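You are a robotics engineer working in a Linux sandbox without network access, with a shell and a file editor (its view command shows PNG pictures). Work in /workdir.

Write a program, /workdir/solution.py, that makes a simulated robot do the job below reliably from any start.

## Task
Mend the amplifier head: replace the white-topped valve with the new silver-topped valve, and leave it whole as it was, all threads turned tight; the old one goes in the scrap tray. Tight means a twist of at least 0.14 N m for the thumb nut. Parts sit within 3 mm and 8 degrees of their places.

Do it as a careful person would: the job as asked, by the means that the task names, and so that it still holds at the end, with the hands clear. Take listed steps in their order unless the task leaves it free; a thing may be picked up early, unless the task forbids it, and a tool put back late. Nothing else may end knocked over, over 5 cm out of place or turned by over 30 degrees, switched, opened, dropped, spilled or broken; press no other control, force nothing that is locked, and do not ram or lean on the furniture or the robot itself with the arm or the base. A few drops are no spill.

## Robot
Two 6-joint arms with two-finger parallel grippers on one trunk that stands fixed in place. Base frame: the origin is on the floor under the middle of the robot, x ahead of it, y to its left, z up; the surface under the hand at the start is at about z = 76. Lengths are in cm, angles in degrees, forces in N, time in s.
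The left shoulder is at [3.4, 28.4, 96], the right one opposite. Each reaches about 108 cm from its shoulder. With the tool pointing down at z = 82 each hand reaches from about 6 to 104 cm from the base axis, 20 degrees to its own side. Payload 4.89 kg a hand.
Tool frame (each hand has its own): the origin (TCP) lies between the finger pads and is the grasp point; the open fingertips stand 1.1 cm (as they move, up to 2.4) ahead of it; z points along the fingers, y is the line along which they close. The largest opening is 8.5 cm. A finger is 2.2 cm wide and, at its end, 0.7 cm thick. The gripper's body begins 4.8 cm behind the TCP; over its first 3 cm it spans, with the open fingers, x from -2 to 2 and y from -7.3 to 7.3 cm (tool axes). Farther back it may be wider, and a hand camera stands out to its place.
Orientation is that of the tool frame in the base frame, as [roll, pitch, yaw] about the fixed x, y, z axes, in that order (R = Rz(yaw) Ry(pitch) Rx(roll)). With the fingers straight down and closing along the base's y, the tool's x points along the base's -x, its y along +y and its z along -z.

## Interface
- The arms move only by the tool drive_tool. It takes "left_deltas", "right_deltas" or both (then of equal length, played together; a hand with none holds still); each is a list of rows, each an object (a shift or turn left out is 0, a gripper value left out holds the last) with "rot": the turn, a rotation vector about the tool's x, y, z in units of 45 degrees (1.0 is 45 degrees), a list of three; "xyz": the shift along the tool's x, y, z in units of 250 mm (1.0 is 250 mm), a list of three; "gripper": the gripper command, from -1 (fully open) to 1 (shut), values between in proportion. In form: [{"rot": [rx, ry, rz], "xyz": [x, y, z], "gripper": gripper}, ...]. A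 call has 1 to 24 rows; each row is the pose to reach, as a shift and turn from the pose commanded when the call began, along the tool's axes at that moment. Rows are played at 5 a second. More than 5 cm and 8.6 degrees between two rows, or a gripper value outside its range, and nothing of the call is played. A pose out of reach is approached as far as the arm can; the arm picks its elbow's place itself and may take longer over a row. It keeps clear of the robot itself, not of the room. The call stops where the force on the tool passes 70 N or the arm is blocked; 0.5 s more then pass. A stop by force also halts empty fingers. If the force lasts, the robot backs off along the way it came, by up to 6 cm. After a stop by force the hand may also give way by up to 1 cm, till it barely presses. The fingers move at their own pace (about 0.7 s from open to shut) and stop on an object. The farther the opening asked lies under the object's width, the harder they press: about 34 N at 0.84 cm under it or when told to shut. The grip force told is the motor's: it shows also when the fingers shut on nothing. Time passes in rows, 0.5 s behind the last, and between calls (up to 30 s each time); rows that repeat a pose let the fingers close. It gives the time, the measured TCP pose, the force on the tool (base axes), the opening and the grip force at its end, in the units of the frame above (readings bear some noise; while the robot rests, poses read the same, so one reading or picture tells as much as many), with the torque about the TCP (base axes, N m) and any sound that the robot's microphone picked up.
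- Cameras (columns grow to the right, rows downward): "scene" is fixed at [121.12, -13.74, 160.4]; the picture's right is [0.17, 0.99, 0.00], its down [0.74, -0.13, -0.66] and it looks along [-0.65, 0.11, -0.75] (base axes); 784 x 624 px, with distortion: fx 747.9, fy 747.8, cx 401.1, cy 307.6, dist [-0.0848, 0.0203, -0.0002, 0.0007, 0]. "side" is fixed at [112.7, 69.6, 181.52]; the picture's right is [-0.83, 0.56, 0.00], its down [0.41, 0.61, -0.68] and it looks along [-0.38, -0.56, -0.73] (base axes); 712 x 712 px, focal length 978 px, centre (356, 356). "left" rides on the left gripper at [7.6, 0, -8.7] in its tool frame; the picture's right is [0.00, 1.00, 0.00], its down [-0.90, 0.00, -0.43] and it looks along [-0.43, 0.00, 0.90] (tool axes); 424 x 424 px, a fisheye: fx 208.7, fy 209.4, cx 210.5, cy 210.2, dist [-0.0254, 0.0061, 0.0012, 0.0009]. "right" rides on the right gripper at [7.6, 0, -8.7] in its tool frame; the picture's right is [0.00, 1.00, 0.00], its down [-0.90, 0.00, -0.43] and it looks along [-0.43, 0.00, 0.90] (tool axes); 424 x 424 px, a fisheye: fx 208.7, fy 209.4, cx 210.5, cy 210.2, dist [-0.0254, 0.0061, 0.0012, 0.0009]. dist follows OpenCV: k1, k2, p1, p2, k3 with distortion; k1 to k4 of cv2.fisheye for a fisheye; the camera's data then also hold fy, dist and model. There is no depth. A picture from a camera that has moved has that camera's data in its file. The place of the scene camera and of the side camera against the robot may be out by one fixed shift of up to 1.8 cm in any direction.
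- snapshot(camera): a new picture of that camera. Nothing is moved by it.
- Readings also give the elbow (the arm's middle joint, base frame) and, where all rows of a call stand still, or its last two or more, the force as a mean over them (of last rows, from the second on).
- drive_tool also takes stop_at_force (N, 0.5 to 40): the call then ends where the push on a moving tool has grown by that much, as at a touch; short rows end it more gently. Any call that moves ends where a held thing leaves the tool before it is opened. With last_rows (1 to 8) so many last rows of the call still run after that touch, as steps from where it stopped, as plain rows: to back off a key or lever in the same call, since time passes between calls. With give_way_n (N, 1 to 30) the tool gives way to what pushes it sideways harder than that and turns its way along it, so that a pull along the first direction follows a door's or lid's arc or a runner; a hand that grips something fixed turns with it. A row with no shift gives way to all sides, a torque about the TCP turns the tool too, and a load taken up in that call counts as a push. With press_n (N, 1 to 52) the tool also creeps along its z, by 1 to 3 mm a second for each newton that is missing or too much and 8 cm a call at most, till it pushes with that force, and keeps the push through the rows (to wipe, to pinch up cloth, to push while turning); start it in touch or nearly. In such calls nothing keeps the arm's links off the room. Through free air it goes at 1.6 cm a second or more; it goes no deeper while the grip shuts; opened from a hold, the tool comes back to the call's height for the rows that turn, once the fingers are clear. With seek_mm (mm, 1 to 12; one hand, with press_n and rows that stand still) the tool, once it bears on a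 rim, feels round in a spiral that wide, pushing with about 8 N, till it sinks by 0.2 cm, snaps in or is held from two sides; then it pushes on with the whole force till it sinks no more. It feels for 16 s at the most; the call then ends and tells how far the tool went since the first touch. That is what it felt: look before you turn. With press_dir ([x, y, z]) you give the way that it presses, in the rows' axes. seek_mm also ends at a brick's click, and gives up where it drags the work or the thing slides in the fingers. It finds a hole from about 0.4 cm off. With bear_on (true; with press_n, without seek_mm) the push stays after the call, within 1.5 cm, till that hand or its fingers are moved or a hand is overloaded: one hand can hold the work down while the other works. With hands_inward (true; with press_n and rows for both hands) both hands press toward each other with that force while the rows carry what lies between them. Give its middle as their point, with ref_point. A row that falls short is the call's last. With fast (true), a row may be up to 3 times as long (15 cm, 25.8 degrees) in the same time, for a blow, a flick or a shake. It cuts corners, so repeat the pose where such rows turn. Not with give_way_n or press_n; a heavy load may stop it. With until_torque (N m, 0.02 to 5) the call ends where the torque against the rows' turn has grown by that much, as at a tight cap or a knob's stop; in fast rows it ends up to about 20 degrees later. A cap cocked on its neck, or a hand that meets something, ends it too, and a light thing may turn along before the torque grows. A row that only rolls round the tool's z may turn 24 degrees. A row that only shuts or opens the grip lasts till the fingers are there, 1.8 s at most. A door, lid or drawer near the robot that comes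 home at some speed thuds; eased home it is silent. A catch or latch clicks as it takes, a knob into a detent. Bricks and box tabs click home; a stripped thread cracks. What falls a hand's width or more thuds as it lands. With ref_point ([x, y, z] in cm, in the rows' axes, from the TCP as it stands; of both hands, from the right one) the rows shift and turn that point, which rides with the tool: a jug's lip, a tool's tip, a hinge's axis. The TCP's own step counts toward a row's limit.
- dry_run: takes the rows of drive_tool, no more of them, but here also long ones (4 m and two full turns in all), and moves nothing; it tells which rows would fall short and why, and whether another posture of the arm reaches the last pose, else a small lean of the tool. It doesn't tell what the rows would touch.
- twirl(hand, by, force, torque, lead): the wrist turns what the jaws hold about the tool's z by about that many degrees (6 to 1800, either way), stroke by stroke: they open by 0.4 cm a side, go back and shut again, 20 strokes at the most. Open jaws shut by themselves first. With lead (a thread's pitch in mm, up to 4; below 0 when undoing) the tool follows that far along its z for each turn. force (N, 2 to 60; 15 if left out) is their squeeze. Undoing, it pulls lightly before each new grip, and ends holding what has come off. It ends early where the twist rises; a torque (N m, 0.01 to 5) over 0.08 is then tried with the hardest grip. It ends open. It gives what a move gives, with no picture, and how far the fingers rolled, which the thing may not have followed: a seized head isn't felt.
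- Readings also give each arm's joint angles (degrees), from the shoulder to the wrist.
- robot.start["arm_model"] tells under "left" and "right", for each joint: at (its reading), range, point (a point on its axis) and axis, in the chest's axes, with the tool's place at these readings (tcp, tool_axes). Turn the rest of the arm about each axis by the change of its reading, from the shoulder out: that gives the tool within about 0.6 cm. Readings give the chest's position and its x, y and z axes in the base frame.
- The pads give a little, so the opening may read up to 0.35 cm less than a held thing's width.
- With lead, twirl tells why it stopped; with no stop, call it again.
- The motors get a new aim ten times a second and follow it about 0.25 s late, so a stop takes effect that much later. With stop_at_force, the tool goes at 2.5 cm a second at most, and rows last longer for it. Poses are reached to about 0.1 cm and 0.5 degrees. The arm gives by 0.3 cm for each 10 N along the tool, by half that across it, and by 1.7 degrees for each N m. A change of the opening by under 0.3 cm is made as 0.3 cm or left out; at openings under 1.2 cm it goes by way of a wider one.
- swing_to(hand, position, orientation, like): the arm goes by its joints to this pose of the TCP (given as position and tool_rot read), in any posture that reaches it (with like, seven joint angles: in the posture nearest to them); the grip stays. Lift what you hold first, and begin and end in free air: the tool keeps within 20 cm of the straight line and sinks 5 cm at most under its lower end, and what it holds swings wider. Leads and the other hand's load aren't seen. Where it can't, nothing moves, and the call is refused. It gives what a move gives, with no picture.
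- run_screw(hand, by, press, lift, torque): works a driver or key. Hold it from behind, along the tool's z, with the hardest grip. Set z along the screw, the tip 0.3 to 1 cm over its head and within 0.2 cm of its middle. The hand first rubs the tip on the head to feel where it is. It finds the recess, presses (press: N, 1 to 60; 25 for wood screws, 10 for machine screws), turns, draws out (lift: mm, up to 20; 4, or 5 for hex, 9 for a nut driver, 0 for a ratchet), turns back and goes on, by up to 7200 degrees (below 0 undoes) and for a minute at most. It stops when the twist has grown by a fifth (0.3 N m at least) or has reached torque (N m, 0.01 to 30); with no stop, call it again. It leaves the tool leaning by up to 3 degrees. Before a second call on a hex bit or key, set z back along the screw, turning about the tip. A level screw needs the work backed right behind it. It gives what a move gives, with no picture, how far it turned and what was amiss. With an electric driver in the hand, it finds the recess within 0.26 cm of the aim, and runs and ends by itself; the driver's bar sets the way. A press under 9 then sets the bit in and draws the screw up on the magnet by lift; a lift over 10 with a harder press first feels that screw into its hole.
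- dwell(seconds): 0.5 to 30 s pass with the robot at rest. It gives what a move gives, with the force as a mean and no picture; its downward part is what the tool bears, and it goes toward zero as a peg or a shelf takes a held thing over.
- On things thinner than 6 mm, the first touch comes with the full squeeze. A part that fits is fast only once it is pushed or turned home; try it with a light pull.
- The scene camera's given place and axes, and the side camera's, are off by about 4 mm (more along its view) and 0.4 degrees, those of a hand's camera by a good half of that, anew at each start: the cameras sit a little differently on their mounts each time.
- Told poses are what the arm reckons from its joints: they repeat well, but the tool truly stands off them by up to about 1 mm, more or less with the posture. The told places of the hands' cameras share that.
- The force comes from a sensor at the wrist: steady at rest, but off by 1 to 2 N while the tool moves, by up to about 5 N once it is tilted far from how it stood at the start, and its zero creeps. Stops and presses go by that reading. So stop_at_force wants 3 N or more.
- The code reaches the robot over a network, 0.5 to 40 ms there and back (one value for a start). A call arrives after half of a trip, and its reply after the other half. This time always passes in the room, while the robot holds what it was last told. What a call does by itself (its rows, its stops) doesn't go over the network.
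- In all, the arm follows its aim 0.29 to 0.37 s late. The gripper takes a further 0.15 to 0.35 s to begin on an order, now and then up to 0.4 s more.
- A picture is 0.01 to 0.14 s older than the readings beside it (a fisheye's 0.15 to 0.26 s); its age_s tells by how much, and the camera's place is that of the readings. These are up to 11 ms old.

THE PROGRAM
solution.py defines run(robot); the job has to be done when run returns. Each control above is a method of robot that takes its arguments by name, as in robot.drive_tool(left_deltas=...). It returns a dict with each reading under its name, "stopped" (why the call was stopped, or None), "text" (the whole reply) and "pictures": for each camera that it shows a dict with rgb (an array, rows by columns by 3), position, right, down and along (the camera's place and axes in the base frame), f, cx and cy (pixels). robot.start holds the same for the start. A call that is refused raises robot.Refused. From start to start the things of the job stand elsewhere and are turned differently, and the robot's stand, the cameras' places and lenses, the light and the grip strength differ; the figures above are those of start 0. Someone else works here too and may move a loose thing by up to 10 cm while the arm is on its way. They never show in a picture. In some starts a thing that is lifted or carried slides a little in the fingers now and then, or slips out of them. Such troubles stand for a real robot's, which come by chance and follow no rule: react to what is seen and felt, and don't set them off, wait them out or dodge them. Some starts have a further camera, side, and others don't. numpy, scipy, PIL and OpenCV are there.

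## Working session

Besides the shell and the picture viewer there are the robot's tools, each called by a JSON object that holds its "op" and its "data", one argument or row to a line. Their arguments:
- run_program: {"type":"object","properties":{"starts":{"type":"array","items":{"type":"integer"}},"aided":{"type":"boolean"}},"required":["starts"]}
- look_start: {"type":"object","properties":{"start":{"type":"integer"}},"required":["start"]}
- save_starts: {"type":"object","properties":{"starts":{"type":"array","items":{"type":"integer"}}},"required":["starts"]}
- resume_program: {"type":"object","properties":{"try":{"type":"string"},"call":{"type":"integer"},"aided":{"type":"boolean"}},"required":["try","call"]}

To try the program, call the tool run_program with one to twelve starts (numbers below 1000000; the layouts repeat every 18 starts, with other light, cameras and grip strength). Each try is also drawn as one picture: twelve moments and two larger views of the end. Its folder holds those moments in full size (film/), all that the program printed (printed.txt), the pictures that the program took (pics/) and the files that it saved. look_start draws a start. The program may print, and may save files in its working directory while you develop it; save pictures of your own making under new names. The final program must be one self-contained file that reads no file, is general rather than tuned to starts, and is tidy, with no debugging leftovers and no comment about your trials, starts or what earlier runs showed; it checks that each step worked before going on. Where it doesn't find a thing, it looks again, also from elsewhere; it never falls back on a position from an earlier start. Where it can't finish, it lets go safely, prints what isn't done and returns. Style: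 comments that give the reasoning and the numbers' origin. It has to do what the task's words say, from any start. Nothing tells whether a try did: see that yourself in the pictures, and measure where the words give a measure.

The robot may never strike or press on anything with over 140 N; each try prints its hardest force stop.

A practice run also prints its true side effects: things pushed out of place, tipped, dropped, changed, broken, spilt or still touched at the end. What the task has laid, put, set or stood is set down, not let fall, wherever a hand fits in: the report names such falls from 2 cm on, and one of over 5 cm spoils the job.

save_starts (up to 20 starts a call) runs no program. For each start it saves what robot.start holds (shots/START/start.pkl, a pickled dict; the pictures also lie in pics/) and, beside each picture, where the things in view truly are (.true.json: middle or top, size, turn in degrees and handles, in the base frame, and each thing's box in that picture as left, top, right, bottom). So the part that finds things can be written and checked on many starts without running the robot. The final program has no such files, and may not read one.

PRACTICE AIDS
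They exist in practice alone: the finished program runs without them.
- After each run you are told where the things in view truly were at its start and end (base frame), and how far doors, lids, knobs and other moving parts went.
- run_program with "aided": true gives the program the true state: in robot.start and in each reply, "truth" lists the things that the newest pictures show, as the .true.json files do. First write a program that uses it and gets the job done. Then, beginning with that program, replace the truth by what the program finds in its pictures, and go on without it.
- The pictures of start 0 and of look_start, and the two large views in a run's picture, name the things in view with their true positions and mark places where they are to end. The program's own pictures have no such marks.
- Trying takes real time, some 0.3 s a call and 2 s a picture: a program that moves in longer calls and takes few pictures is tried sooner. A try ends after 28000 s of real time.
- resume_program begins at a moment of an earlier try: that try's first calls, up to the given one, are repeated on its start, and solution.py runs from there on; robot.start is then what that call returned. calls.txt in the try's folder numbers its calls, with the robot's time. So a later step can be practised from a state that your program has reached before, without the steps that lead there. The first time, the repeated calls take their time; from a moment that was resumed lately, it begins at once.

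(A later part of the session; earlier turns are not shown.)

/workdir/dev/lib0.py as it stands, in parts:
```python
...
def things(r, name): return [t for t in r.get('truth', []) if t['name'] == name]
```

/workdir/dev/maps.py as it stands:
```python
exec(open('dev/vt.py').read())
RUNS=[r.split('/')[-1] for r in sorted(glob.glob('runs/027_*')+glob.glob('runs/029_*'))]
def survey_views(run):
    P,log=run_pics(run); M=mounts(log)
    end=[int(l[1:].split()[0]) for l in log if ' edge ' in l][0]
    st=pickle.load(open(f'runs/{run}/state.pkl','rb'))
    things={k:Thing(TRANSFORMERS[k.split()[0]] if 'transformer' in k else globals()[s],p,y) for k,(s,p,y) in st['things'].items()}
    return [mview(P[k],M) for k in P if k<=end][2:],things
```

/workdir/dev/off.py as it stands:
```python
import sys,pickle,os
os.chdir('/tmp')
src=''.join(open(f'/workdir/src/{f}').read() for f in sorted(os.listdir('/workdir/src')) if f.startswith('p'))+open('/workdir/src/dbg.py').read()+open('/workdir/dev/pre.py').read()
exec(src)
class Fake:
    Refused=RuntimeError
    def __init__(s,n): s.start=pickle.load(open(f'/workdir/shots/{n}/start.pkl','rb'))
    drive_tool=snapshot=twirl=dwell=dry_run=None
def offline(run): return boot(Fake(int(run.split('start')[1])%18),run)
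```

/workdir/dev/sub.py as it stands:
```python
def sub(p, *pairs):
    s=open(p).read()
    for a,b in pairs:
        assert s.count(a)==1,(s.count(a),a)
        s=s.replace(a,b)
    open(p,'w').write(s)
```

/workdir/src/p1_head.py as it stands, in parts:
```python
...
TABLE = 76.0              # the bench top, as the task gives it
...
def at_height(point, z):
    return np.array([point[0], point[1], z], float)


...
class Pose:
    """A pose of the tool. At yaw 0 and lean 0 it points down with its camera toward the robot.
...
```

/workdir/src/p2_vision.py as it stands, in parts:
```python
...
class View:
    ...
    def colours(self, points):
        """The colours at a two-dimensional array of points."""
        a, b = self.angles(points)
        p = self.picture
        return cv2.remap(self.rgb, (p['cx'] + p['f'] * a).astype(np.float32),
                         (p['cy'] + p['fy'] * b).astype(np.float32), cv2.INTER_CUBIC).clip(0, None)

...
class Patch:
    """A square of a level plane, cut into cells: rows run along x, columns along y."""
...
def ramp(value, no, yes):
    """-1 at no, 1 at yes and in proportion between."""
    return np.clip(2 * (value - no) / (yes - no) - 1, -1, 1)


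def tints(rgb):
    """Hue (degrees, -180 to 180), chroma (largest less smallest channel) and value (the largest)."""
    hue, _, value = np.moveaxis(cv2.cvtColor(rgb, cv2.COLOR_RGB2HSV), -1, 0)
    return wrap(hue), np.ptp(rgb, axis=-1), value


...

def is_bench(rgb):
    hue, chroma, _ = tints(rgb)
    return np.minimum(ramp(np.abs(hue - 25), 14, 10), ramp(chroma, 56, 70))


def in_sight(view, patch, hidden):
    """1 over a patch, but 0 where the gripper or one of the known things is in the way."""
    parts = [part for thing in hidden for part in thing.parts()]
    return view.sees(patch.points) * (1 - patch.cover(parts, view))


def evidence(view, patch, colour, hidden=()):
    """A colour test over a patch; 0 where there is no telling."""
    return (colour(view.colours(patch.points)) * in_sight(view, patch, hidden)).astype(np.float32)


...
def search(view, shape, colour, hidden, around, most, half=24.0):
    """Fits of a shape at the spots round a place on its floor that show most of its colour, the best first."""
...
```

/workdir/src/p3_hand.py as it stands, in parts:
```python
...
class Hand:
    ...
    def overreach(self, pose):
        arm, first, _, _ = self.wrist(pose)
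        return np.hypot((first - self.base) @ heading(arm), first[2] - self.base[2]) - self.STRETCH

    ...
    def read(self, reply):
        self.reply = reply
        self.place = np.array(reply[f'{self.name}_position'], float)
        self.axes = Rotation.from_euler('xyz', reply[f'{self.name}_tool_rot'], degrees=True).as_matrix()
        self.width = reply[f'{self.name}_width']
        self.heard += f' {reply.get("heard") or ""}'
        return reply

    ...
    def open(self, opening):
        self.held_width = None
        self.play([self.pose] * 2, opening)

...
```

```bash
cd /workdir; for r in runs/02[5-9]_*; do grep -A1 "confirm ((LYING" $r/log.txt | grep -v "^--" | python3 -c "
import sys,re
L=sys.stdin.read().split('\n')
for a,b in zip(L,L[1:]):
    if 'confirm' in a:
        m=re.findall(r'\] (\S+) (\S+?)\)',a); z=re.search(r'VALVE \[\s*\S+\s+\S+\s+(\S+)',a).group(1)
        t=re.search(r'truth (\w+).*?(\d+)\)\)',b)
        print('$r'[5:],z,m[0][1],m[1][1],t.groups() if t else None,end=' | ')
"; done | fold -w 220
```

```text
027_start0 76. 0.75 0.54 ('new', '92') | 027_start0 76. 0.73 0.53 ('new', '92') | 027_start0 76. 0.00 0.83 ('new', '0') | 027_start1 76. 0.71 0.37 ('new', '92') | 027_start1 76. 0.00 0.84 ('new', '0') | 027_start10 76. 0
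.78 0.34 ('new', '92') | 027_start10 76. 0.00 0.86 ('new', '0') | 027_start11 76. 0.68 0.35 ('new', '92') | 027_start11 76. 0.36 0.88 ('new', '0') | 027_start12 76. 0.74 0.39 ('new', '92') | 027_start12 76. 0.75 0.37 ('n
ew', '92') | 027_start12 76. 0.00 0.88 ('new', '0') | 027_start14 76. 0.78 0.57 ('new', '92') | 027_start14 76. 0.25 0.80 ('new', '0') | 027_start3 76. 0.78 0.34 ('new', '92') | 027_start3 76. 0.00 0.89 ('new', '0') | 02
7_start4 76. 0.77 0.56 ('new', '92') | 027_start6 76. 0.73 0.37 ('new', '92') | 027_start6 76. 0.00 0.86 ('new', '0') | 027_start8 76. 0.72 0.51 ('new', '92') | 027_start8 76. 0.73 0.57 ('new', '92') | 027_start8 76. 0.7
4 0.41 ('new', '92') | 027_start8 76. 0.00 0.86 ('new', '0') | 029_start1 76. 0.71 0.38 ('new', '92') | 029_start1 76. 0.00 0.84 ('new', '0') | 029_start11 76. 0.69 0.34 ('new', '92') | 029_start11 81. 0.50 0.77 ('old', 
'0') | 029_start11 76. 0.00 0.00 None | 029_start11 76. 0.00 0.00 None | 029_start11 76. 0.00 0.00 None | 029_start11 76. 0.00 0.00 None | 029_start11 76. 0.00 0.00 None | 029_start11 76. 0.00 0.00 None | 029_start11 85.
15] 0.00 0.00 None | 029_start11 76. 0.00 0.00 None | 029_start11 76. 0.00 0.00 None | 029_start11 76. 0.00 0.00 None | 029_start11 76. 0.00 0.00 None | 029_start11 76. 0.00 0.00 None | 029_start11 76. 0.00 0.00 None | 0
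29_start11 76. 0.00 0.00 None | 029_start11 76. 0.00 0.00 None | 029_start11 76. 0.00 0.00 None | 029_start11 76. 0.00 0.00 None | 029_start11 76. 0.00 0.00 None | 029_start11 81. 0.00 0.70 ('old', '0') | 029_start11 76.
 0.00 0.00 None | 029_start11 81. 0.52 0.75 ('old', '0') | 029_start11 81. 0.56 0.72 ('old', '0') | 029_start11 81. 0.53 0.74 ('old', '0') | 029_start11 81. 0.56 0.75 ('old', '0') | 029_start11 81. 0.52 0.76 ('old', '0')
 | 029_start11 81. 0.52 0.78 ('old', '0') | 029_start11 81. 0.51 0.79 ('old', '0') | 029_start11 81. 0.51 0.77 ('old', '0') | 029_start11 76. 0.00 0.46 None | 029_start11 76. 0.00 0.00 None | 029_start11 76. 0.00 0.00 No
ne | 029_start11 76. 0.00 0.48 None | 029_start11 76. 0.00 0.00 None | 029_start11 76. 0.00 0.00 None | 029_start11 76. 0.00 0.00 None | 029_start11 85.15] 0.00 0.00 None | 029_start11 76. 0.00 0.00 None | 029_start11 76
. 0.00 0.45 None | 029_start11 76. 0.00 0.00 None | 029_start11 76. 0.00 0.00 None | 029_start11 76. 0.00 0.00 None | 029_start11 76. 0.00 0.00 None | 029_start11 76. 0.00 0.51 None | 029_start11 76. 0.00 0.00 None | 029
_start11 76. 0.00 0.00 None | 029_start11 76. 0.00 0.00 None | 029_start11 76. 0.50 0.00 ('old', '60') | 029_start13 76. 0.70 0.53 ('new', '92') | 029_start13 76. 0.00 0.85 ('new', '0') | 029_start15 76. 0.69 0.37 ('new'
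, '92') | 029_start15 76. 0.00 0.86 ('new', '0') | 029_start16 76. 0.73 0.35 ('new', '92') | 029_start16 76. 0.00 0.82 ('new', '0') | 029_start17 76. 0.78 0.59 ('new', '92') | 029_start17 76. 0.00 0.92 ('new', '0') | 029
_start2 76. 0.72 0.58 ('new', '93') | 029_start2 76. 0.00 0.89 ('new', '0') | 029_start25 76. 0.74 0.49 ('new', '92') | 029_start25 76. 0.00 0.89 ('new', '0') | 029_start28 76. 0.79 0.36 ('new', '92') | 029_start28 76. 0
.00 0.87 ('new', '0') | 029_start4 76. 0.76 0.56 ('new', '92') | 029_start5 76. 0.77 0.40 ('new', '92') | 029_start5 76. 0.29 0.88 ('new', '0') | 029_start9 76. 0.76 0.35 ('new', '92') | 029_start9 81. 0.50 0.74 ('old', 
'0') | grep: runs/028_start4/log.txt: No such file or directory
```

```bash
cd /workdir; cat > /tmp/t.py <<'E'
exec(open('/workdir/dev/off.py').read())
for run in ('029_start1','029_start11','027_start14'):
    job=offline(run)
    for hand in job.hands:
        s=hand.stud
        tr=job.things[f'{hand.name} transformer']
        print(run,hand.name,s,[ (z,round(hand.overreach(Pose(at_height(s,z))),2)) for z in (92.75,94,96,98.75)], 'transf',tr.place,[ (z,round(hand.overreach(Pose(at_height(tr.place,z))),2)) for z in (87.7,91,94)])
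E
python3 /tmp/t.py; dev/lg 029_start1 200 | grep -v "dry run" | tail -8;  cat runs/029_start1/printed.txt | tail -3; dev/lg 029_start11 200 | grep -v "dry run" | sed -n '8,40p'
```

```text
029_start1 right [83.42 -0.38 89.  ] [(92.75, -1.04), (94, -0.7), (96, -0.13), (98.75, 0.74)] transf [84.8  -5.17 81.  ] [(87.7, -3.13), (91, -2.39), (94, -1.6)]
029_start1 left [83.6  10.35 89.  ] [(92.75, -5.04), (94, -4.68), (96, -4.07), (98.75, -3.16)] transf [84.83 15.13 81.  ] [(87.7, -6.79), (91, -6.01), (94, -5.19)]
029_start11 right [ 83.5  -10.51  89.  ] [(92.75, -5.15), (94, -4.8), (96, -4.19), (98.75, -3.27)] transf [ 84.82 -15.15  81.  ] [(87.7, -6.79), (91, -6.01), (94, -5.18)]
029_start11 left [83.53  0.51 89.  ] [(92.75, -0.99), (94, -0.65), (96, -0.08), (98.75, 0.79)] transf [84.81  5.15 81.  ] [(87.7, -3.09), (91, -2.35), (94, -1.56)]
027_start14 right [83.44 -5.48 89.  ] [(92.75, -3.26), (94, -2.91), (96, -2.32), (98.75, -1.43)] transf [ 84.77 -10.19  81.  ] [(87.7, -5.14), (91, -4.38), (94, -3.57)]
027_start14 left [83.58  5.4  89.  ] [(92.75, -3.1), (94, -2.75), (96, -2.16), (98.75, -1.27)] transf [84.81 10.11 81.  ] [(87.7, -5.06), (91, -4.3), (94, -3.49)]
*352 [687] nut seek [-0.08  0.02 -0.65]
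!356 [709] l [83.53 10.4  92.16] o=None w=3.17 gf=0.2 f=[0.1, 0.1, 0.0] m=-0.02 torque=0.22 by=280 fingers rolled=280.00 strokes=3 
!382 [811] l [83.51 10.41 91.61] o=None w=3.23 gf=0.1 f=[-0.5, -0.6, 0.4] m=0.0 torque=0.22 by=900 fingers rolled=441.00 strokes=5 the twist at the wrist rose to the torque asked for
!383 [823] l [83.5  10.41 91.6 ] o=None w=3.17 gf=0.1 f=[-0.3, -0.8, 1.0] m=0.0 torque=0.22 by=900 fingers rolled=0.00 strokes=2 the twist at the wrist rose to the torque asked for
*390 [834] nut done True 0.03
*391 [835] STEP tighten the right nut
*391 [835] Traceback (most recent call last):
*394 [870] END real 1097.42
Stopped because the right nut lies where the fingers do not fit. Not done: tighten the right nut.
*64 [116]   truth new valve [75.07 18.03 76.  ] 480.49 (([75.3 17.6 77.5] -165.00 92))
*64 [116] STEP undo the left nut
*68 [124] nut felt 92.49
!73 [140] l [83.48  0.4  91.56] o=None w=3.29 gf=0.1 f=[-0.1, 0.6, -0.3] m=0.0 by=-120 fingers rolled=-120.00 strokes=2 
!104 [243] l [83.54  0.39 92.56] o=None w=2.04 gf=44.3 f=[-0.5, 0.1, -1.0] m=-0.01 by=-900 fingers rolled=-360.00 strokes=3 it has come off its thread and is still held
*106 [244] carry left nut left [83.54  0.39 92.56] -> [84.81  5.15 88.7 ] 90.01 0.00 lowest max 91.20 7
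+110 [248]    held carried thumb nu [-0.01 -0.05  0.05] w=2.04 yaw -22 tilt 0 hand 90 0
*112 [252] set down [-0.04  0.04 -0.01]
*115 [256] STEP undo the right nut
*121 [272] nut felt 92.58
!126 [287] r [ 83.52 -10.38  91.6 ] o=None w=3.29 gf=0.1 f=[-0.1, 0.6, 0.2] m=-0.01 by=-120 fingers rolled=-120.00 strokes=2 
!157 [387] r [ 83.47 -10.4   92.69] o=None w=2.04 gf=44.0 f=[0.2, 0.3, -0.2] m=-0.01 by=-900 fingers rolled=-360.00 strokes=3 it has come off its thread and is still held
*159 [388] carry right nut right [ 83.47 -10.4   92.69] -> [ 84.82 -15.15  87.7 ] 90.01 0.00 lowest max 91.20 12
+163 [394]    held carried thumb nu [-0.02 -0.05  0.05] w=2.04 yaw -67 tilt 1 hand 90 0
*165 [397] set down [ 0.04 -0.03  0.12]
*168 [401] STEP take the cage off
*179 [425] cage felt (91.39 91.32)
+187 [439]    held grasp valve ca [-0.01  0.01  0.  ] w=5.59 yaw -90 tilt 0 hand 90 16
*187 [439] carry cage left [83.51 -4.67 88.46] -> [96.21 12.17 83.46] 150.01 16.00 lowest max 91.20 16
+191 [446]    held carried valve ca [ 0.1  0.  -0.1] w=5.59 yaw -30 tilt 0 hand 150 16
*193 [451] set down [ 0.08 -0.05  0.05]
*196 [456] STEP put the old valve in the scrap tray
*201 [467] white -1=169.59 1=13.12
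*204 [473] find tray ((TRAY [ 88.72 -31.74  76.  ] 98.70 0.92))
*210 [482] confirm ((TRAY [ 88.75 -31.69  76.  ] 98.50 0.92))
*210 [482]   truth tray [ 88.75 -31.69  76.  ] 98.50 (([ 88.7 -31.6  77.4] -81.00 0))
*258 [506] take old valve [83.5  -7.32 80.2 ] 90.08 -> [85.74 -9.56 80.2 ] 90.08 0.02 right 90.08 0
*258 [506]   truth old valve [85.74 -9.56 80.2 ] 90.08 (([83.5 -7.2 84.2] -90.00 0))
*258 [506] again old valve the old valve is not where it was
*262 [511] find old valve ((LYING_VALVE [84.05 -4.75 81.  ] 291.72 0.57) (STANDING_VALVE [83.38 -7.18 81.  ] 0.00 0.77))
*268 [522] confirm ((LYING_VALVE [83.49 -5.27 81.  ] 275.18 0.50) (STANDING_VALVE [83.36 -7.15 81.  ] 0.00 0.77))
*268 [522]   truth old valve [83.49 -5.27 81.  ] 275.18 (([83.5 -7.2 84.2] -90.00 0))
*272 [529] take old valve [83.49 -5.27 81.  ] -84.82 -> [83.49 -4.73 81.  ] 267.33 0.50 right -84.82 -8
```

```bash
cd /workdir; cat dev/vt.py | head -40; cat > /tmp/t.py <<'E'
exec(open('dev/maps.py').read())
def is_bench2(rgb):
    hue, chroma, value = tints(rgb)
    return np.minimum.reduce([ramp(np.abs(hue - 18 - value / 17), 6, 3), ramp(chroma / (value + 1), 0.5, 0.58), ramp(chroma, 50, 64)])
bench=Patch([65.0,0,TABLE],60,0.5)
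ims=[]
for run in RUNS[::2]:
    views,things=survey_views(run)
    w=[(1.2 - np.linalg.norm((bench.points - v.position)[..., :2], axis=-1) / (v.position[2] - TABLE)).clip(0) for v in views]
    seen=[in_sight(v,bench,things.values())*x for v,x in zip(views,w)]
    rgb=sum(v.colours(bench.points)*(s**3)[...,None] for v,s in zip(views,seen))/(sum(s**3 for s in seen)[...,None]+1e-9)
    votes=sum(evidence(v,bench,is_bench2,things.values())*x for v,x in zip(views,w))
    bare=ndimage.binary_closing(votes>0)
    im=rgb.clip(0,255).astype(np.uint8); im2=im.copy(); im2[~bare]=(im2[~bare]*0.3+np.array([0,0,150])).astype(np.uint8)
    r=int(round((things['chassis'].place[0]-5)/0.5)); c=int(round((things['chassis'].place[1]+60)/0.5))
    pad=lambda a:np.pad(a,((100,100),(100,100),(0,0)))[r+100-50:r+100+80,c+100-100:c+100+100][::-1,::-1]
    ims.append(np.vstack([pad(im),pad(im2)]))
while len(ims)%6: ims.append(ims[0]*0)
out=np.vstack([np.hstack(ims[k:k+6]) for k in range(0,len(ims),6)])
cv2.imwrite('dev/m1.png',cv2.resize(out[...,::-1],None,fx=1.5,fy=1.5,interpolation=cv2.INTER_NEAREST))
E
python3 /tmp/t.py
```

```text
import sys,pickle,glob,json
exec(open('/workdir/src/p1_head.py').read()); exec(open('/workdir/src/p2_vision.py').read())
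np.set_printoptions(precision=2,suppress=True,linewidth=200)
def load(s): return pickle.load(open(f'/workdir/runs/012_start{s}/views.pkl','rb'))
def sheet(ims, cols, out):
    ims=[np.clip(i,0,255).astype(np.uint8) for i in ims]
    h=max(i.shape[0] for i in ims); w=max(i.shape[1] for i in ims); rows=(len(ims)+cols-1)//cols
    M=np.zeros((rows*(h+2),cols*(w+2),3),np.uint8)
    for k,i in enumerate(ims):
        if i.ndim==2: i=np.dstack([i]*3)
        M[k//cols*(h+2):k//cols*(h+2)+i.shape[0],k%cols*(w+2):k%cols*(w+2)+i.shape[1]]=i
    cv2.imwrite(out,M[...,::-1])
def truths(D):
    T={}
    for v in D:
        for t in v['truth']:
            n=t['name']
            if n=='silver-topped valve' and t['tilt']>45: n='new'
            T.setdefault(n,t)
    return T
def png(path):
    p=json.load(open(path.replace('.png','.json'))); p['rgb']=cv2.imread(path)[...,::-1].copy(); return p
import re
def run_pics(run):
    """call number -> picture path"""
    log=open(f'/workdir/runs/{run}/log.txt').read().split('\n')
    pics=[p for p in sorted(glob.glob(f'/workdir/runs/{run}/pics/*_*.png'), key=lambda p:int(p.split('/')[-1].split('_')[0])) if '/000_' not in p]
    snaps=[int(l[1:].split()[0]) for l in log if ' snap ' in l and l.startswith(' ')]
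    assert len(snaps)==len(pics),(len(snaps),len(pics))
    return dict(zip(snaps,pics)),log
def mounts(log):
    M={}
    for l in log:
        m=re.match(r'\*\d+ \S+ mount (\w+) \[([^\]]*)\]',l)
        if m: M[m.group(1)]=np.array([float(x) for x in m.group(2).split()])
    return M
def mview(path,M): return View(png(path)).mounted(M['left' if 'left' in path else 'right'])
```

View /workdir/dev/m1.png

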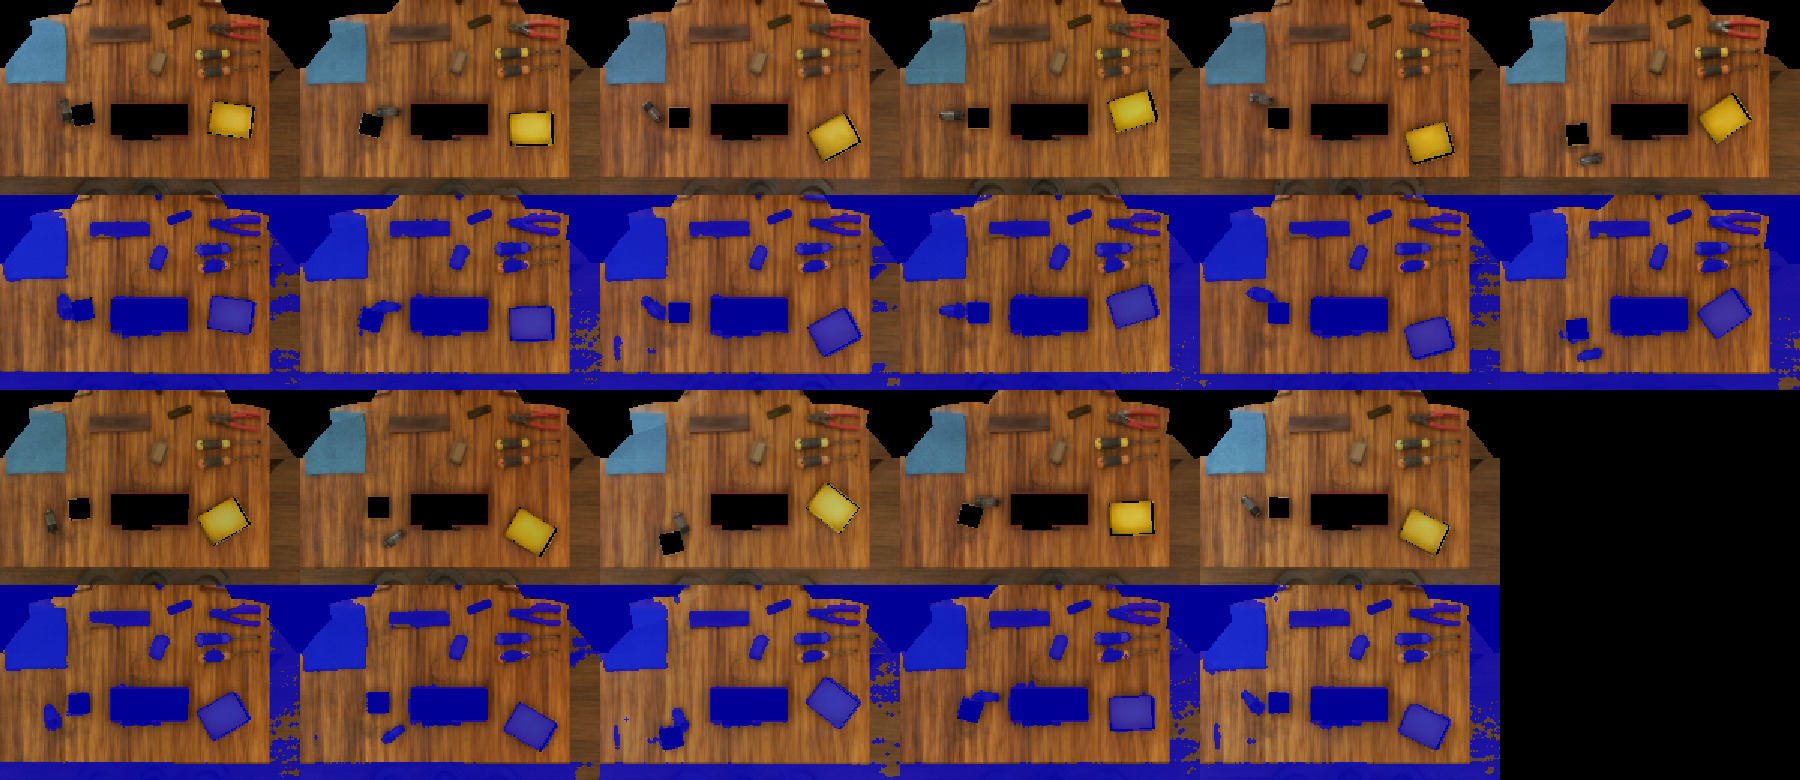

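```bash
cd /workdir; sed -i 's/ramp(chroma, 50, 64)/ramp(chroma, 56, 70)/; s/RUNS\[::2\]/RUNS/; s/ims.append(np.vstack(\[pad(im),pad(im2)\]))/ims.append(pad(im2))/' /tmp/t.py; sed -i 's/^    bare=ndimage.binary_closing(votes>0)/    bare=ndimage.binary_closing(votes>0); lab,_=ndimage.label(ndimage.binary_opening(bare,iterations=2)); bare=lab==1+np.bincount(lab.ravel())[1:].argmax()/' /tmp/t.py; python3 /tmp/t.py
```

```text
(no output)
```

View /workdir/dev/m1.png

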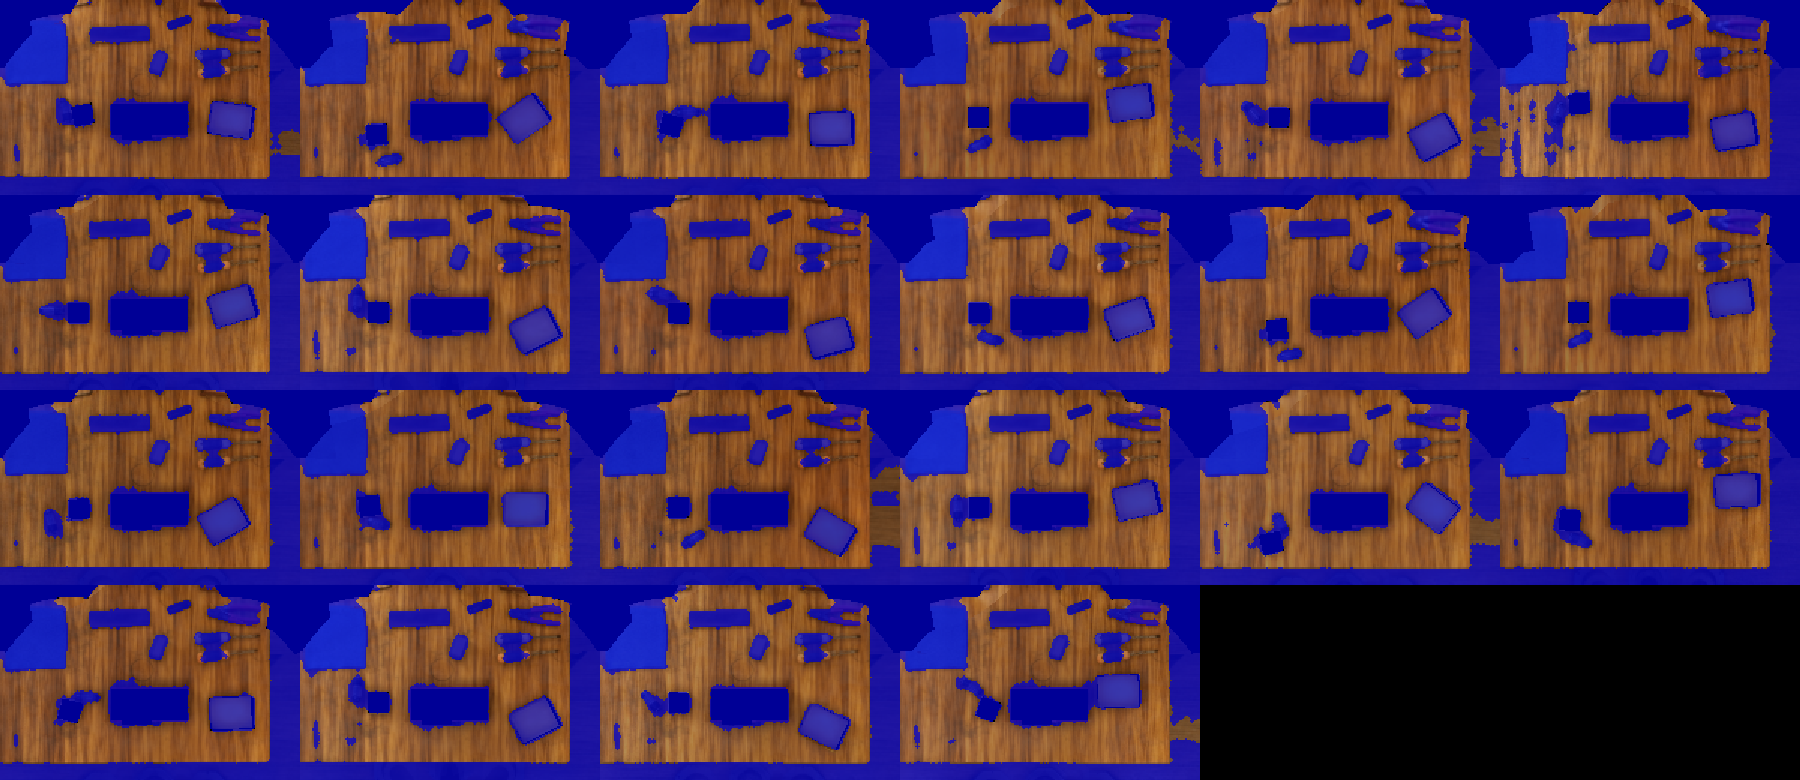

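```bash
cd /workdir; cat > /tmp/t2.py <<'E'
exec(open('dev/maps.py').read())
for run in RUNS:
    views,things=survey_views(run)
    o=[]
    for v in (views[-4],views[-3],views[-2],views[-1]):
        h,c,val=tints(v.rgb[::3,::3].copy()); m=(np.abs(h-25)<10)&(c>62)
        o.append(f'{np.median((h-18-val/17)[m]):5.1f} {np.median((c/val)[m]):.2f}')
    print(run[4:].ljust(8),' | '.join(o))
E
python3 /tmp/t2.py
```

```text
start0     0.7 0.73 |   0.3 0.69 |  -0.3 0.72 |  -0.8 0.71
start1    -0.1 0.73 |  -0.4 0.69 |  -0.0 0.72 |  -0.2 0.69
start10    0.6 0.71 |   0.2 0.68 |   0.7 0.71 |   0.4 0.70
start11   -0.6 0.73 |  -0.8 0.69 |   1.0 0.71 |   0.8 0.68
start12   -1.5 0.71 |  -1.9 0.68 |  -0.5 0.70 |  -1.1 0.67
start14    0.5 0.67 |   0.2 0.64 |  -1.5 0.73 |  -1.6 0.71
start3     0.7 0.74 |   0.6 0.71 |   1.7 0.71 |   1.7 0.70
start4     0.8 0.69 |   0.3 0.65 |   0.7 0.71 |   0.1 0.69
start6    -0.7 0.73 |  -1.2 0.69 |  -0.5 0.72 |  -1.0 0.71
start8     0.0 0.70 |  -0.2 0.67 |   0.3 0.70 |  -0.8 0.67
start1    -0.1 0.72 |  -0.3 0.70 |   0.0 0.72 |  -0.2 0.69
start11   -0.7 0.73 |  -0.8 0.69 |   1.1 0.71 |   0.8 0.68
start13    2.0 0.74 |   1.9 0.70 |   1.1 0.74 |   0.9 0.73
start15    0.6 0.73 |   0.3 0.70 |   1.5 0.71 |   1.5 0.69
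start16    1.1 0.73 |   0.7 0.69 |  -0.4 0.75 |  -0.8 0.71
start17    1.2 0.68 |   1.1 0.65 |   0.8 0.70 |   0.2 0.67
start2     0.3 0.69 |   0.1 0.65 |   1.0 0.69 |   0.7 0.66
start25    0.6 0.72 |   0.4 0.70 |   1.0 0.72 |   0.9 0.72
start28   -0.4 0.72 |  -0.6 0.70 |   0.2 0.71 |  -0.2 0.70
start4     0.7 0.69 |   0.2 0.65 |   0.7 0.71 |   0.0 0.69
start5     1.1 0.69 |   0.8 0.65 |   1.0 0.69 |   0.5 0.68
start9    -0.2 0.70 |  -0.5 0.66 |   0.8 0.68 |   0.6 0.64/tmp/t2.py:7: RuntimeWarning: invalid value encountered in divide
  o.append(f'{np.median((h-18-val/17)[m]):5.1f} {np.median((c/val)[m]):.2f}')
```

```bash
cd /workdir; python3 - <<'E'
exec(open('dev/sub.py').read())
sub('src/p2_vision.py',
('''def is_bench(rgb):
    hue, chroma, _ = tints(rgb)
    return np.minimum(ramp(np.abs(hue - 25), 14, 10), ramp(chroma, 56, 70))
''','''def is_bench(rgb):
    """Cork is 4 degrees or more yellower than the wood round it, and greyer."""
    hue, chroma, value = tints(rgb)
    tint, wood = hue - value / 17, (np.abs(hue - 25) < 10) & (chroma > 62)
    return np.minimum.reduce([ramp(np.abs(tint - np.median(tint[wood])), 5.5, 2.5), ramp(chroma, 56, 70),
                              ramp(chroma / (value + 1), 0.45, 0.55)])
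'''))
E
sed -i 's/evidence(v,bench,is_bench2/evidence(v,bench,is_bench/; s/; lab,_=ndimage.label.*//' /tmp/t.py; python3 /tmp/t.py
```

```text
(no output)
```

View /workdir/dev/m1.png

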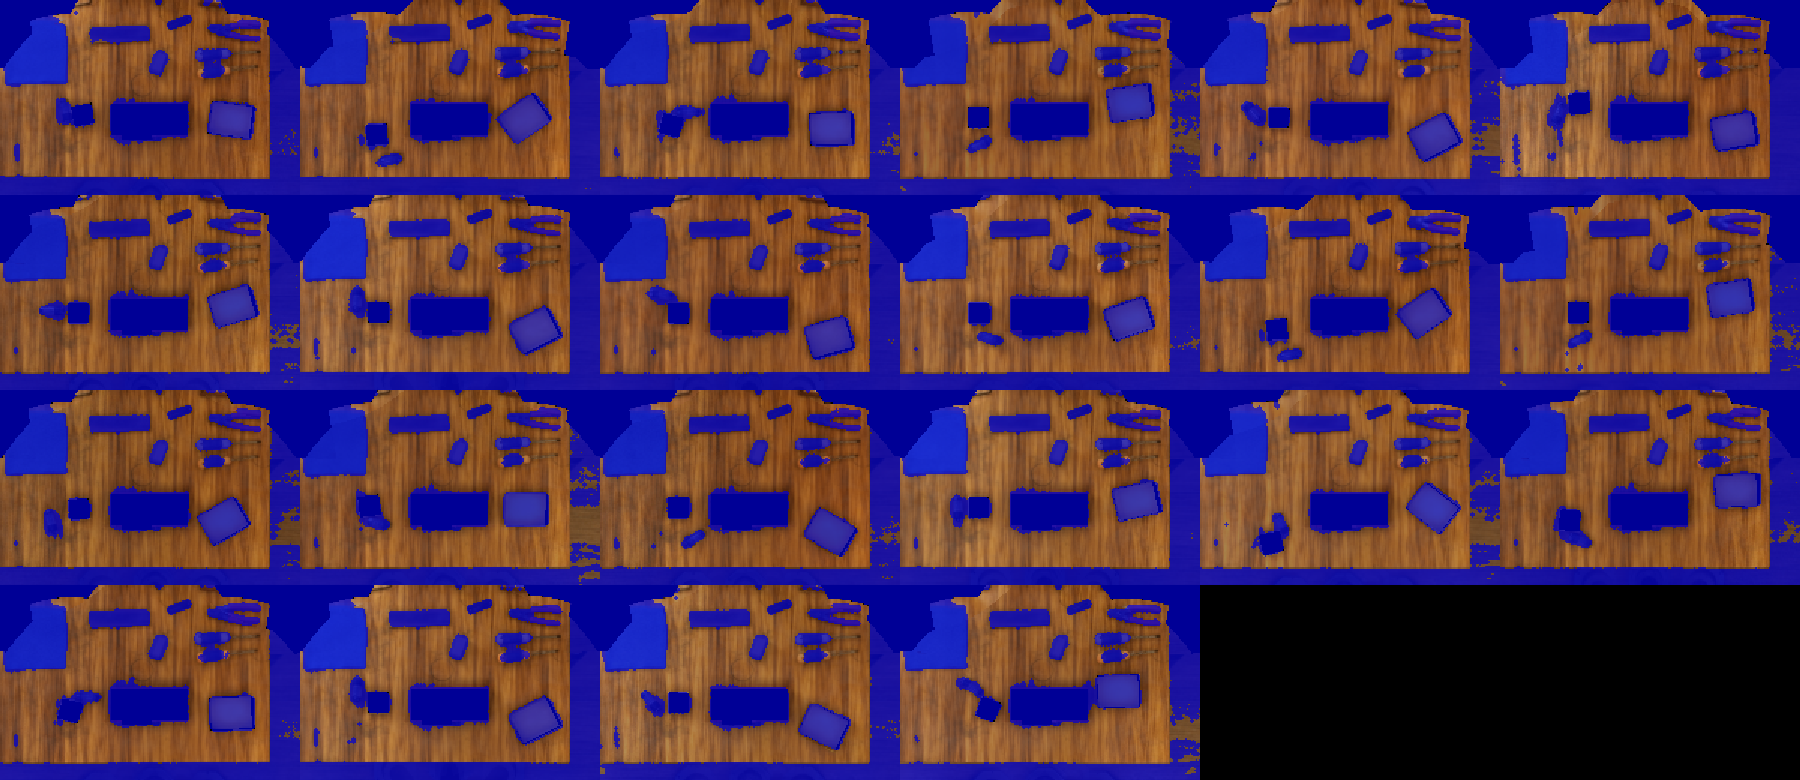

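```bash
cd /workdir; grep -n "left the tool" runs/02[79]_start*/log.txt | cut -c1-260 | head -20; grep -B9 -m1 "Traceback\|  File\|<run_path>" runs/029_start16/log.txt | cut -c1-230
```

```text
runs/027_start12/log.txt:291:!247 [566] l 14x [68.35 49.02 83.13] -109 -45 err [-0.01  0.04 -0.04] o=None w=0.0 gf=29.6 f=[0.4, 0.8, 0.5] m=-0.03  stopped in row 14 (left hand)=the held thing left the tool; the commanded pose is now the measured one stopped in
runs/027_start6/log.txt:121:!106 [225] l 3x [63.49  5.33 93.75] 129 0 err [0.   0.02 0.02] o=None w=0.0 gf=27.2 f=[0.6, 0.4, -1.2] m=0.01  stopped in row 3 (left hand)=the held thing left the tool; the commanded pose is now the measured one stopped in row 3 (l
runs/027_start8/log.txt:289:!243 [505] l 4x [70.99 15.43 82.91] 71 45 err [-0.    0.04 -0.06] o=None w=0.0 gf=29.8 f=[0.6, -0.2, -2.7] m=-0.14  stopped in row 1 (left hand)=the held thing left the tool; the commanded pose is now the measured one stopped in row
runs/029_start11/log.txt:792:!621 [1212] r 1x [ 88.86 -31.8   82.85] -85 -8 err [ 0.01 -0.01  0.05] o=None w=0.0 gf=35.2 f=[-0.6, 0.7, 0.6] m=0.01  stopped in row 1 (right hand)=the held thing left the tool; the commanded pose is now the measured one stopped i
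runs/029_start15/log.txt:489:!411 [801] l 24x [73.79  1.52 94.08] 91 -1 err [-0.11  0.09  0.02] o=None w=3.33 gf=0.3 f=[-0.3, 2.7, 2.9] m=-0.02 press_n=5 stopped in row 7 (left hand)=the held thing left the tool; the commanded pose is now the measured one stop
runs/029_start15/log.txt:507:!425 [834] l 24x [73.9   1.58 94.37] 91 -1 err [-0.01  0.05  0.08] o=None w=3.03 gf=0.3 f=[0.5, 1.6, 1.7] m=0.01 press_n=5 stopped in row 6 (left hand)=the held thing left the tool; the commanded pose is now the measured one stoppe
runs/029_start16/log.txt:428:!354 [695] l 17x [73.53  0.5  93.3 ] 90 0 err [0.8  1.39 1.88] o=3.0 w=2.92 gf=3.9 f=[-0.2, 4.7, 5.0] m=0.06  heard=pop stopped in row 17 (left hand)=the held thing left the tool; the commanded pose is now the measured one stopped 
runs/029_start16/log.txt:447:<run_path>.Trouble: the left hand was stopped: stopped in row 17 (left hand): the held thing left the tool; the commanded pose is now the measured one
runs/029_start5/log.txt:403:!335 [708] l 4x [74.03  7.05 94.92] 92 -2 err [ 0.16 -0.01  0.22] o=None w=3.04 gf=0.0 f=[-1.3, 2.7, 1.8] m=0.02 press_n=4 stopped in row 4 (left hand)=the held thing left the tool; the commanded pose is now the measured one stopped
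runs/029_start5/log.txt:421:!349 [744] l 4x [73.84  6.12 93.63] 90 -1 err [0.08 0.05 0.16] o=None w=3.28 gf=0.1 f=[-1.9, 3.8, 3.1] m=-0.03 press_n=4 stopped in row 3 (left hand)=the held thing left the tool; the commanded pose is now the measured one stopped i
 349 [679] r 19x [ 73.49 -10.49  90.5 ] 90 0 err [0.04 0.02 2.12] o=None w=3.0 gf=0.1 f=[0.3, 0.0, 1.2] m=0.02 stop_at_force=4.00 stopped in row 8 (right hand)=the force on the tool changed by as much as was asked; the commanded p
 350 [680] r 4x [ 73.53 -10.47  92.62] 90 0 err [-0.01  0.   -0.01] o=None w=3.0 gf=0.5 f=[0.5, -0.3, 2.9] m=0.02 press_n=4  
*350 [680] cage end right 1.26
 351 [686] r 24x [ 73.52 -10.47  92.61] 90 0 err [-0.07 -0.17 -0.09] o=None w=3.0 gf=0.0 f=[-0.7, -4.1, 5.1] m=0.0 press_n=5  
*351 [686] rubbed 1.17
 352 [686] r 1x [ 73.45 -10.64  95.2 ] 90 0 err [ 0.08  0.1  -0.23] o=None w=3.0 gf=0.1 f=[0.2, 0.1, -0.5] m=0.03   
 353 [690] r 14x [ 48. -45. 110.] 0 0 err [ 0.17  0.03 -0.18] o=8.5 w=8.52 gf=0.1 f=[0.9, 0.0, 0.2] m=0.02   
!354 [695] l 17x [73.53  0.5  93.3 ] 90 0 err [0.8  1.39 1.88] o=3.0 w=2.92 gf=3.9 f=[-0.2, 4.7, 5.0] m=0.06  heard=pop stopped in row 17 (left hand)=the held thing left the tool; the commanded pose is now the measured one stopped
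*354 [695] ^^^^^^^^^^^^^^^^^^^^^^^^^^^^^^^^^^^^^^^^^^^^^^^^^^^^^^^^^^^^^^^^^^^^^^^
  File "solution.py", line 1367, in <genexpr>
```

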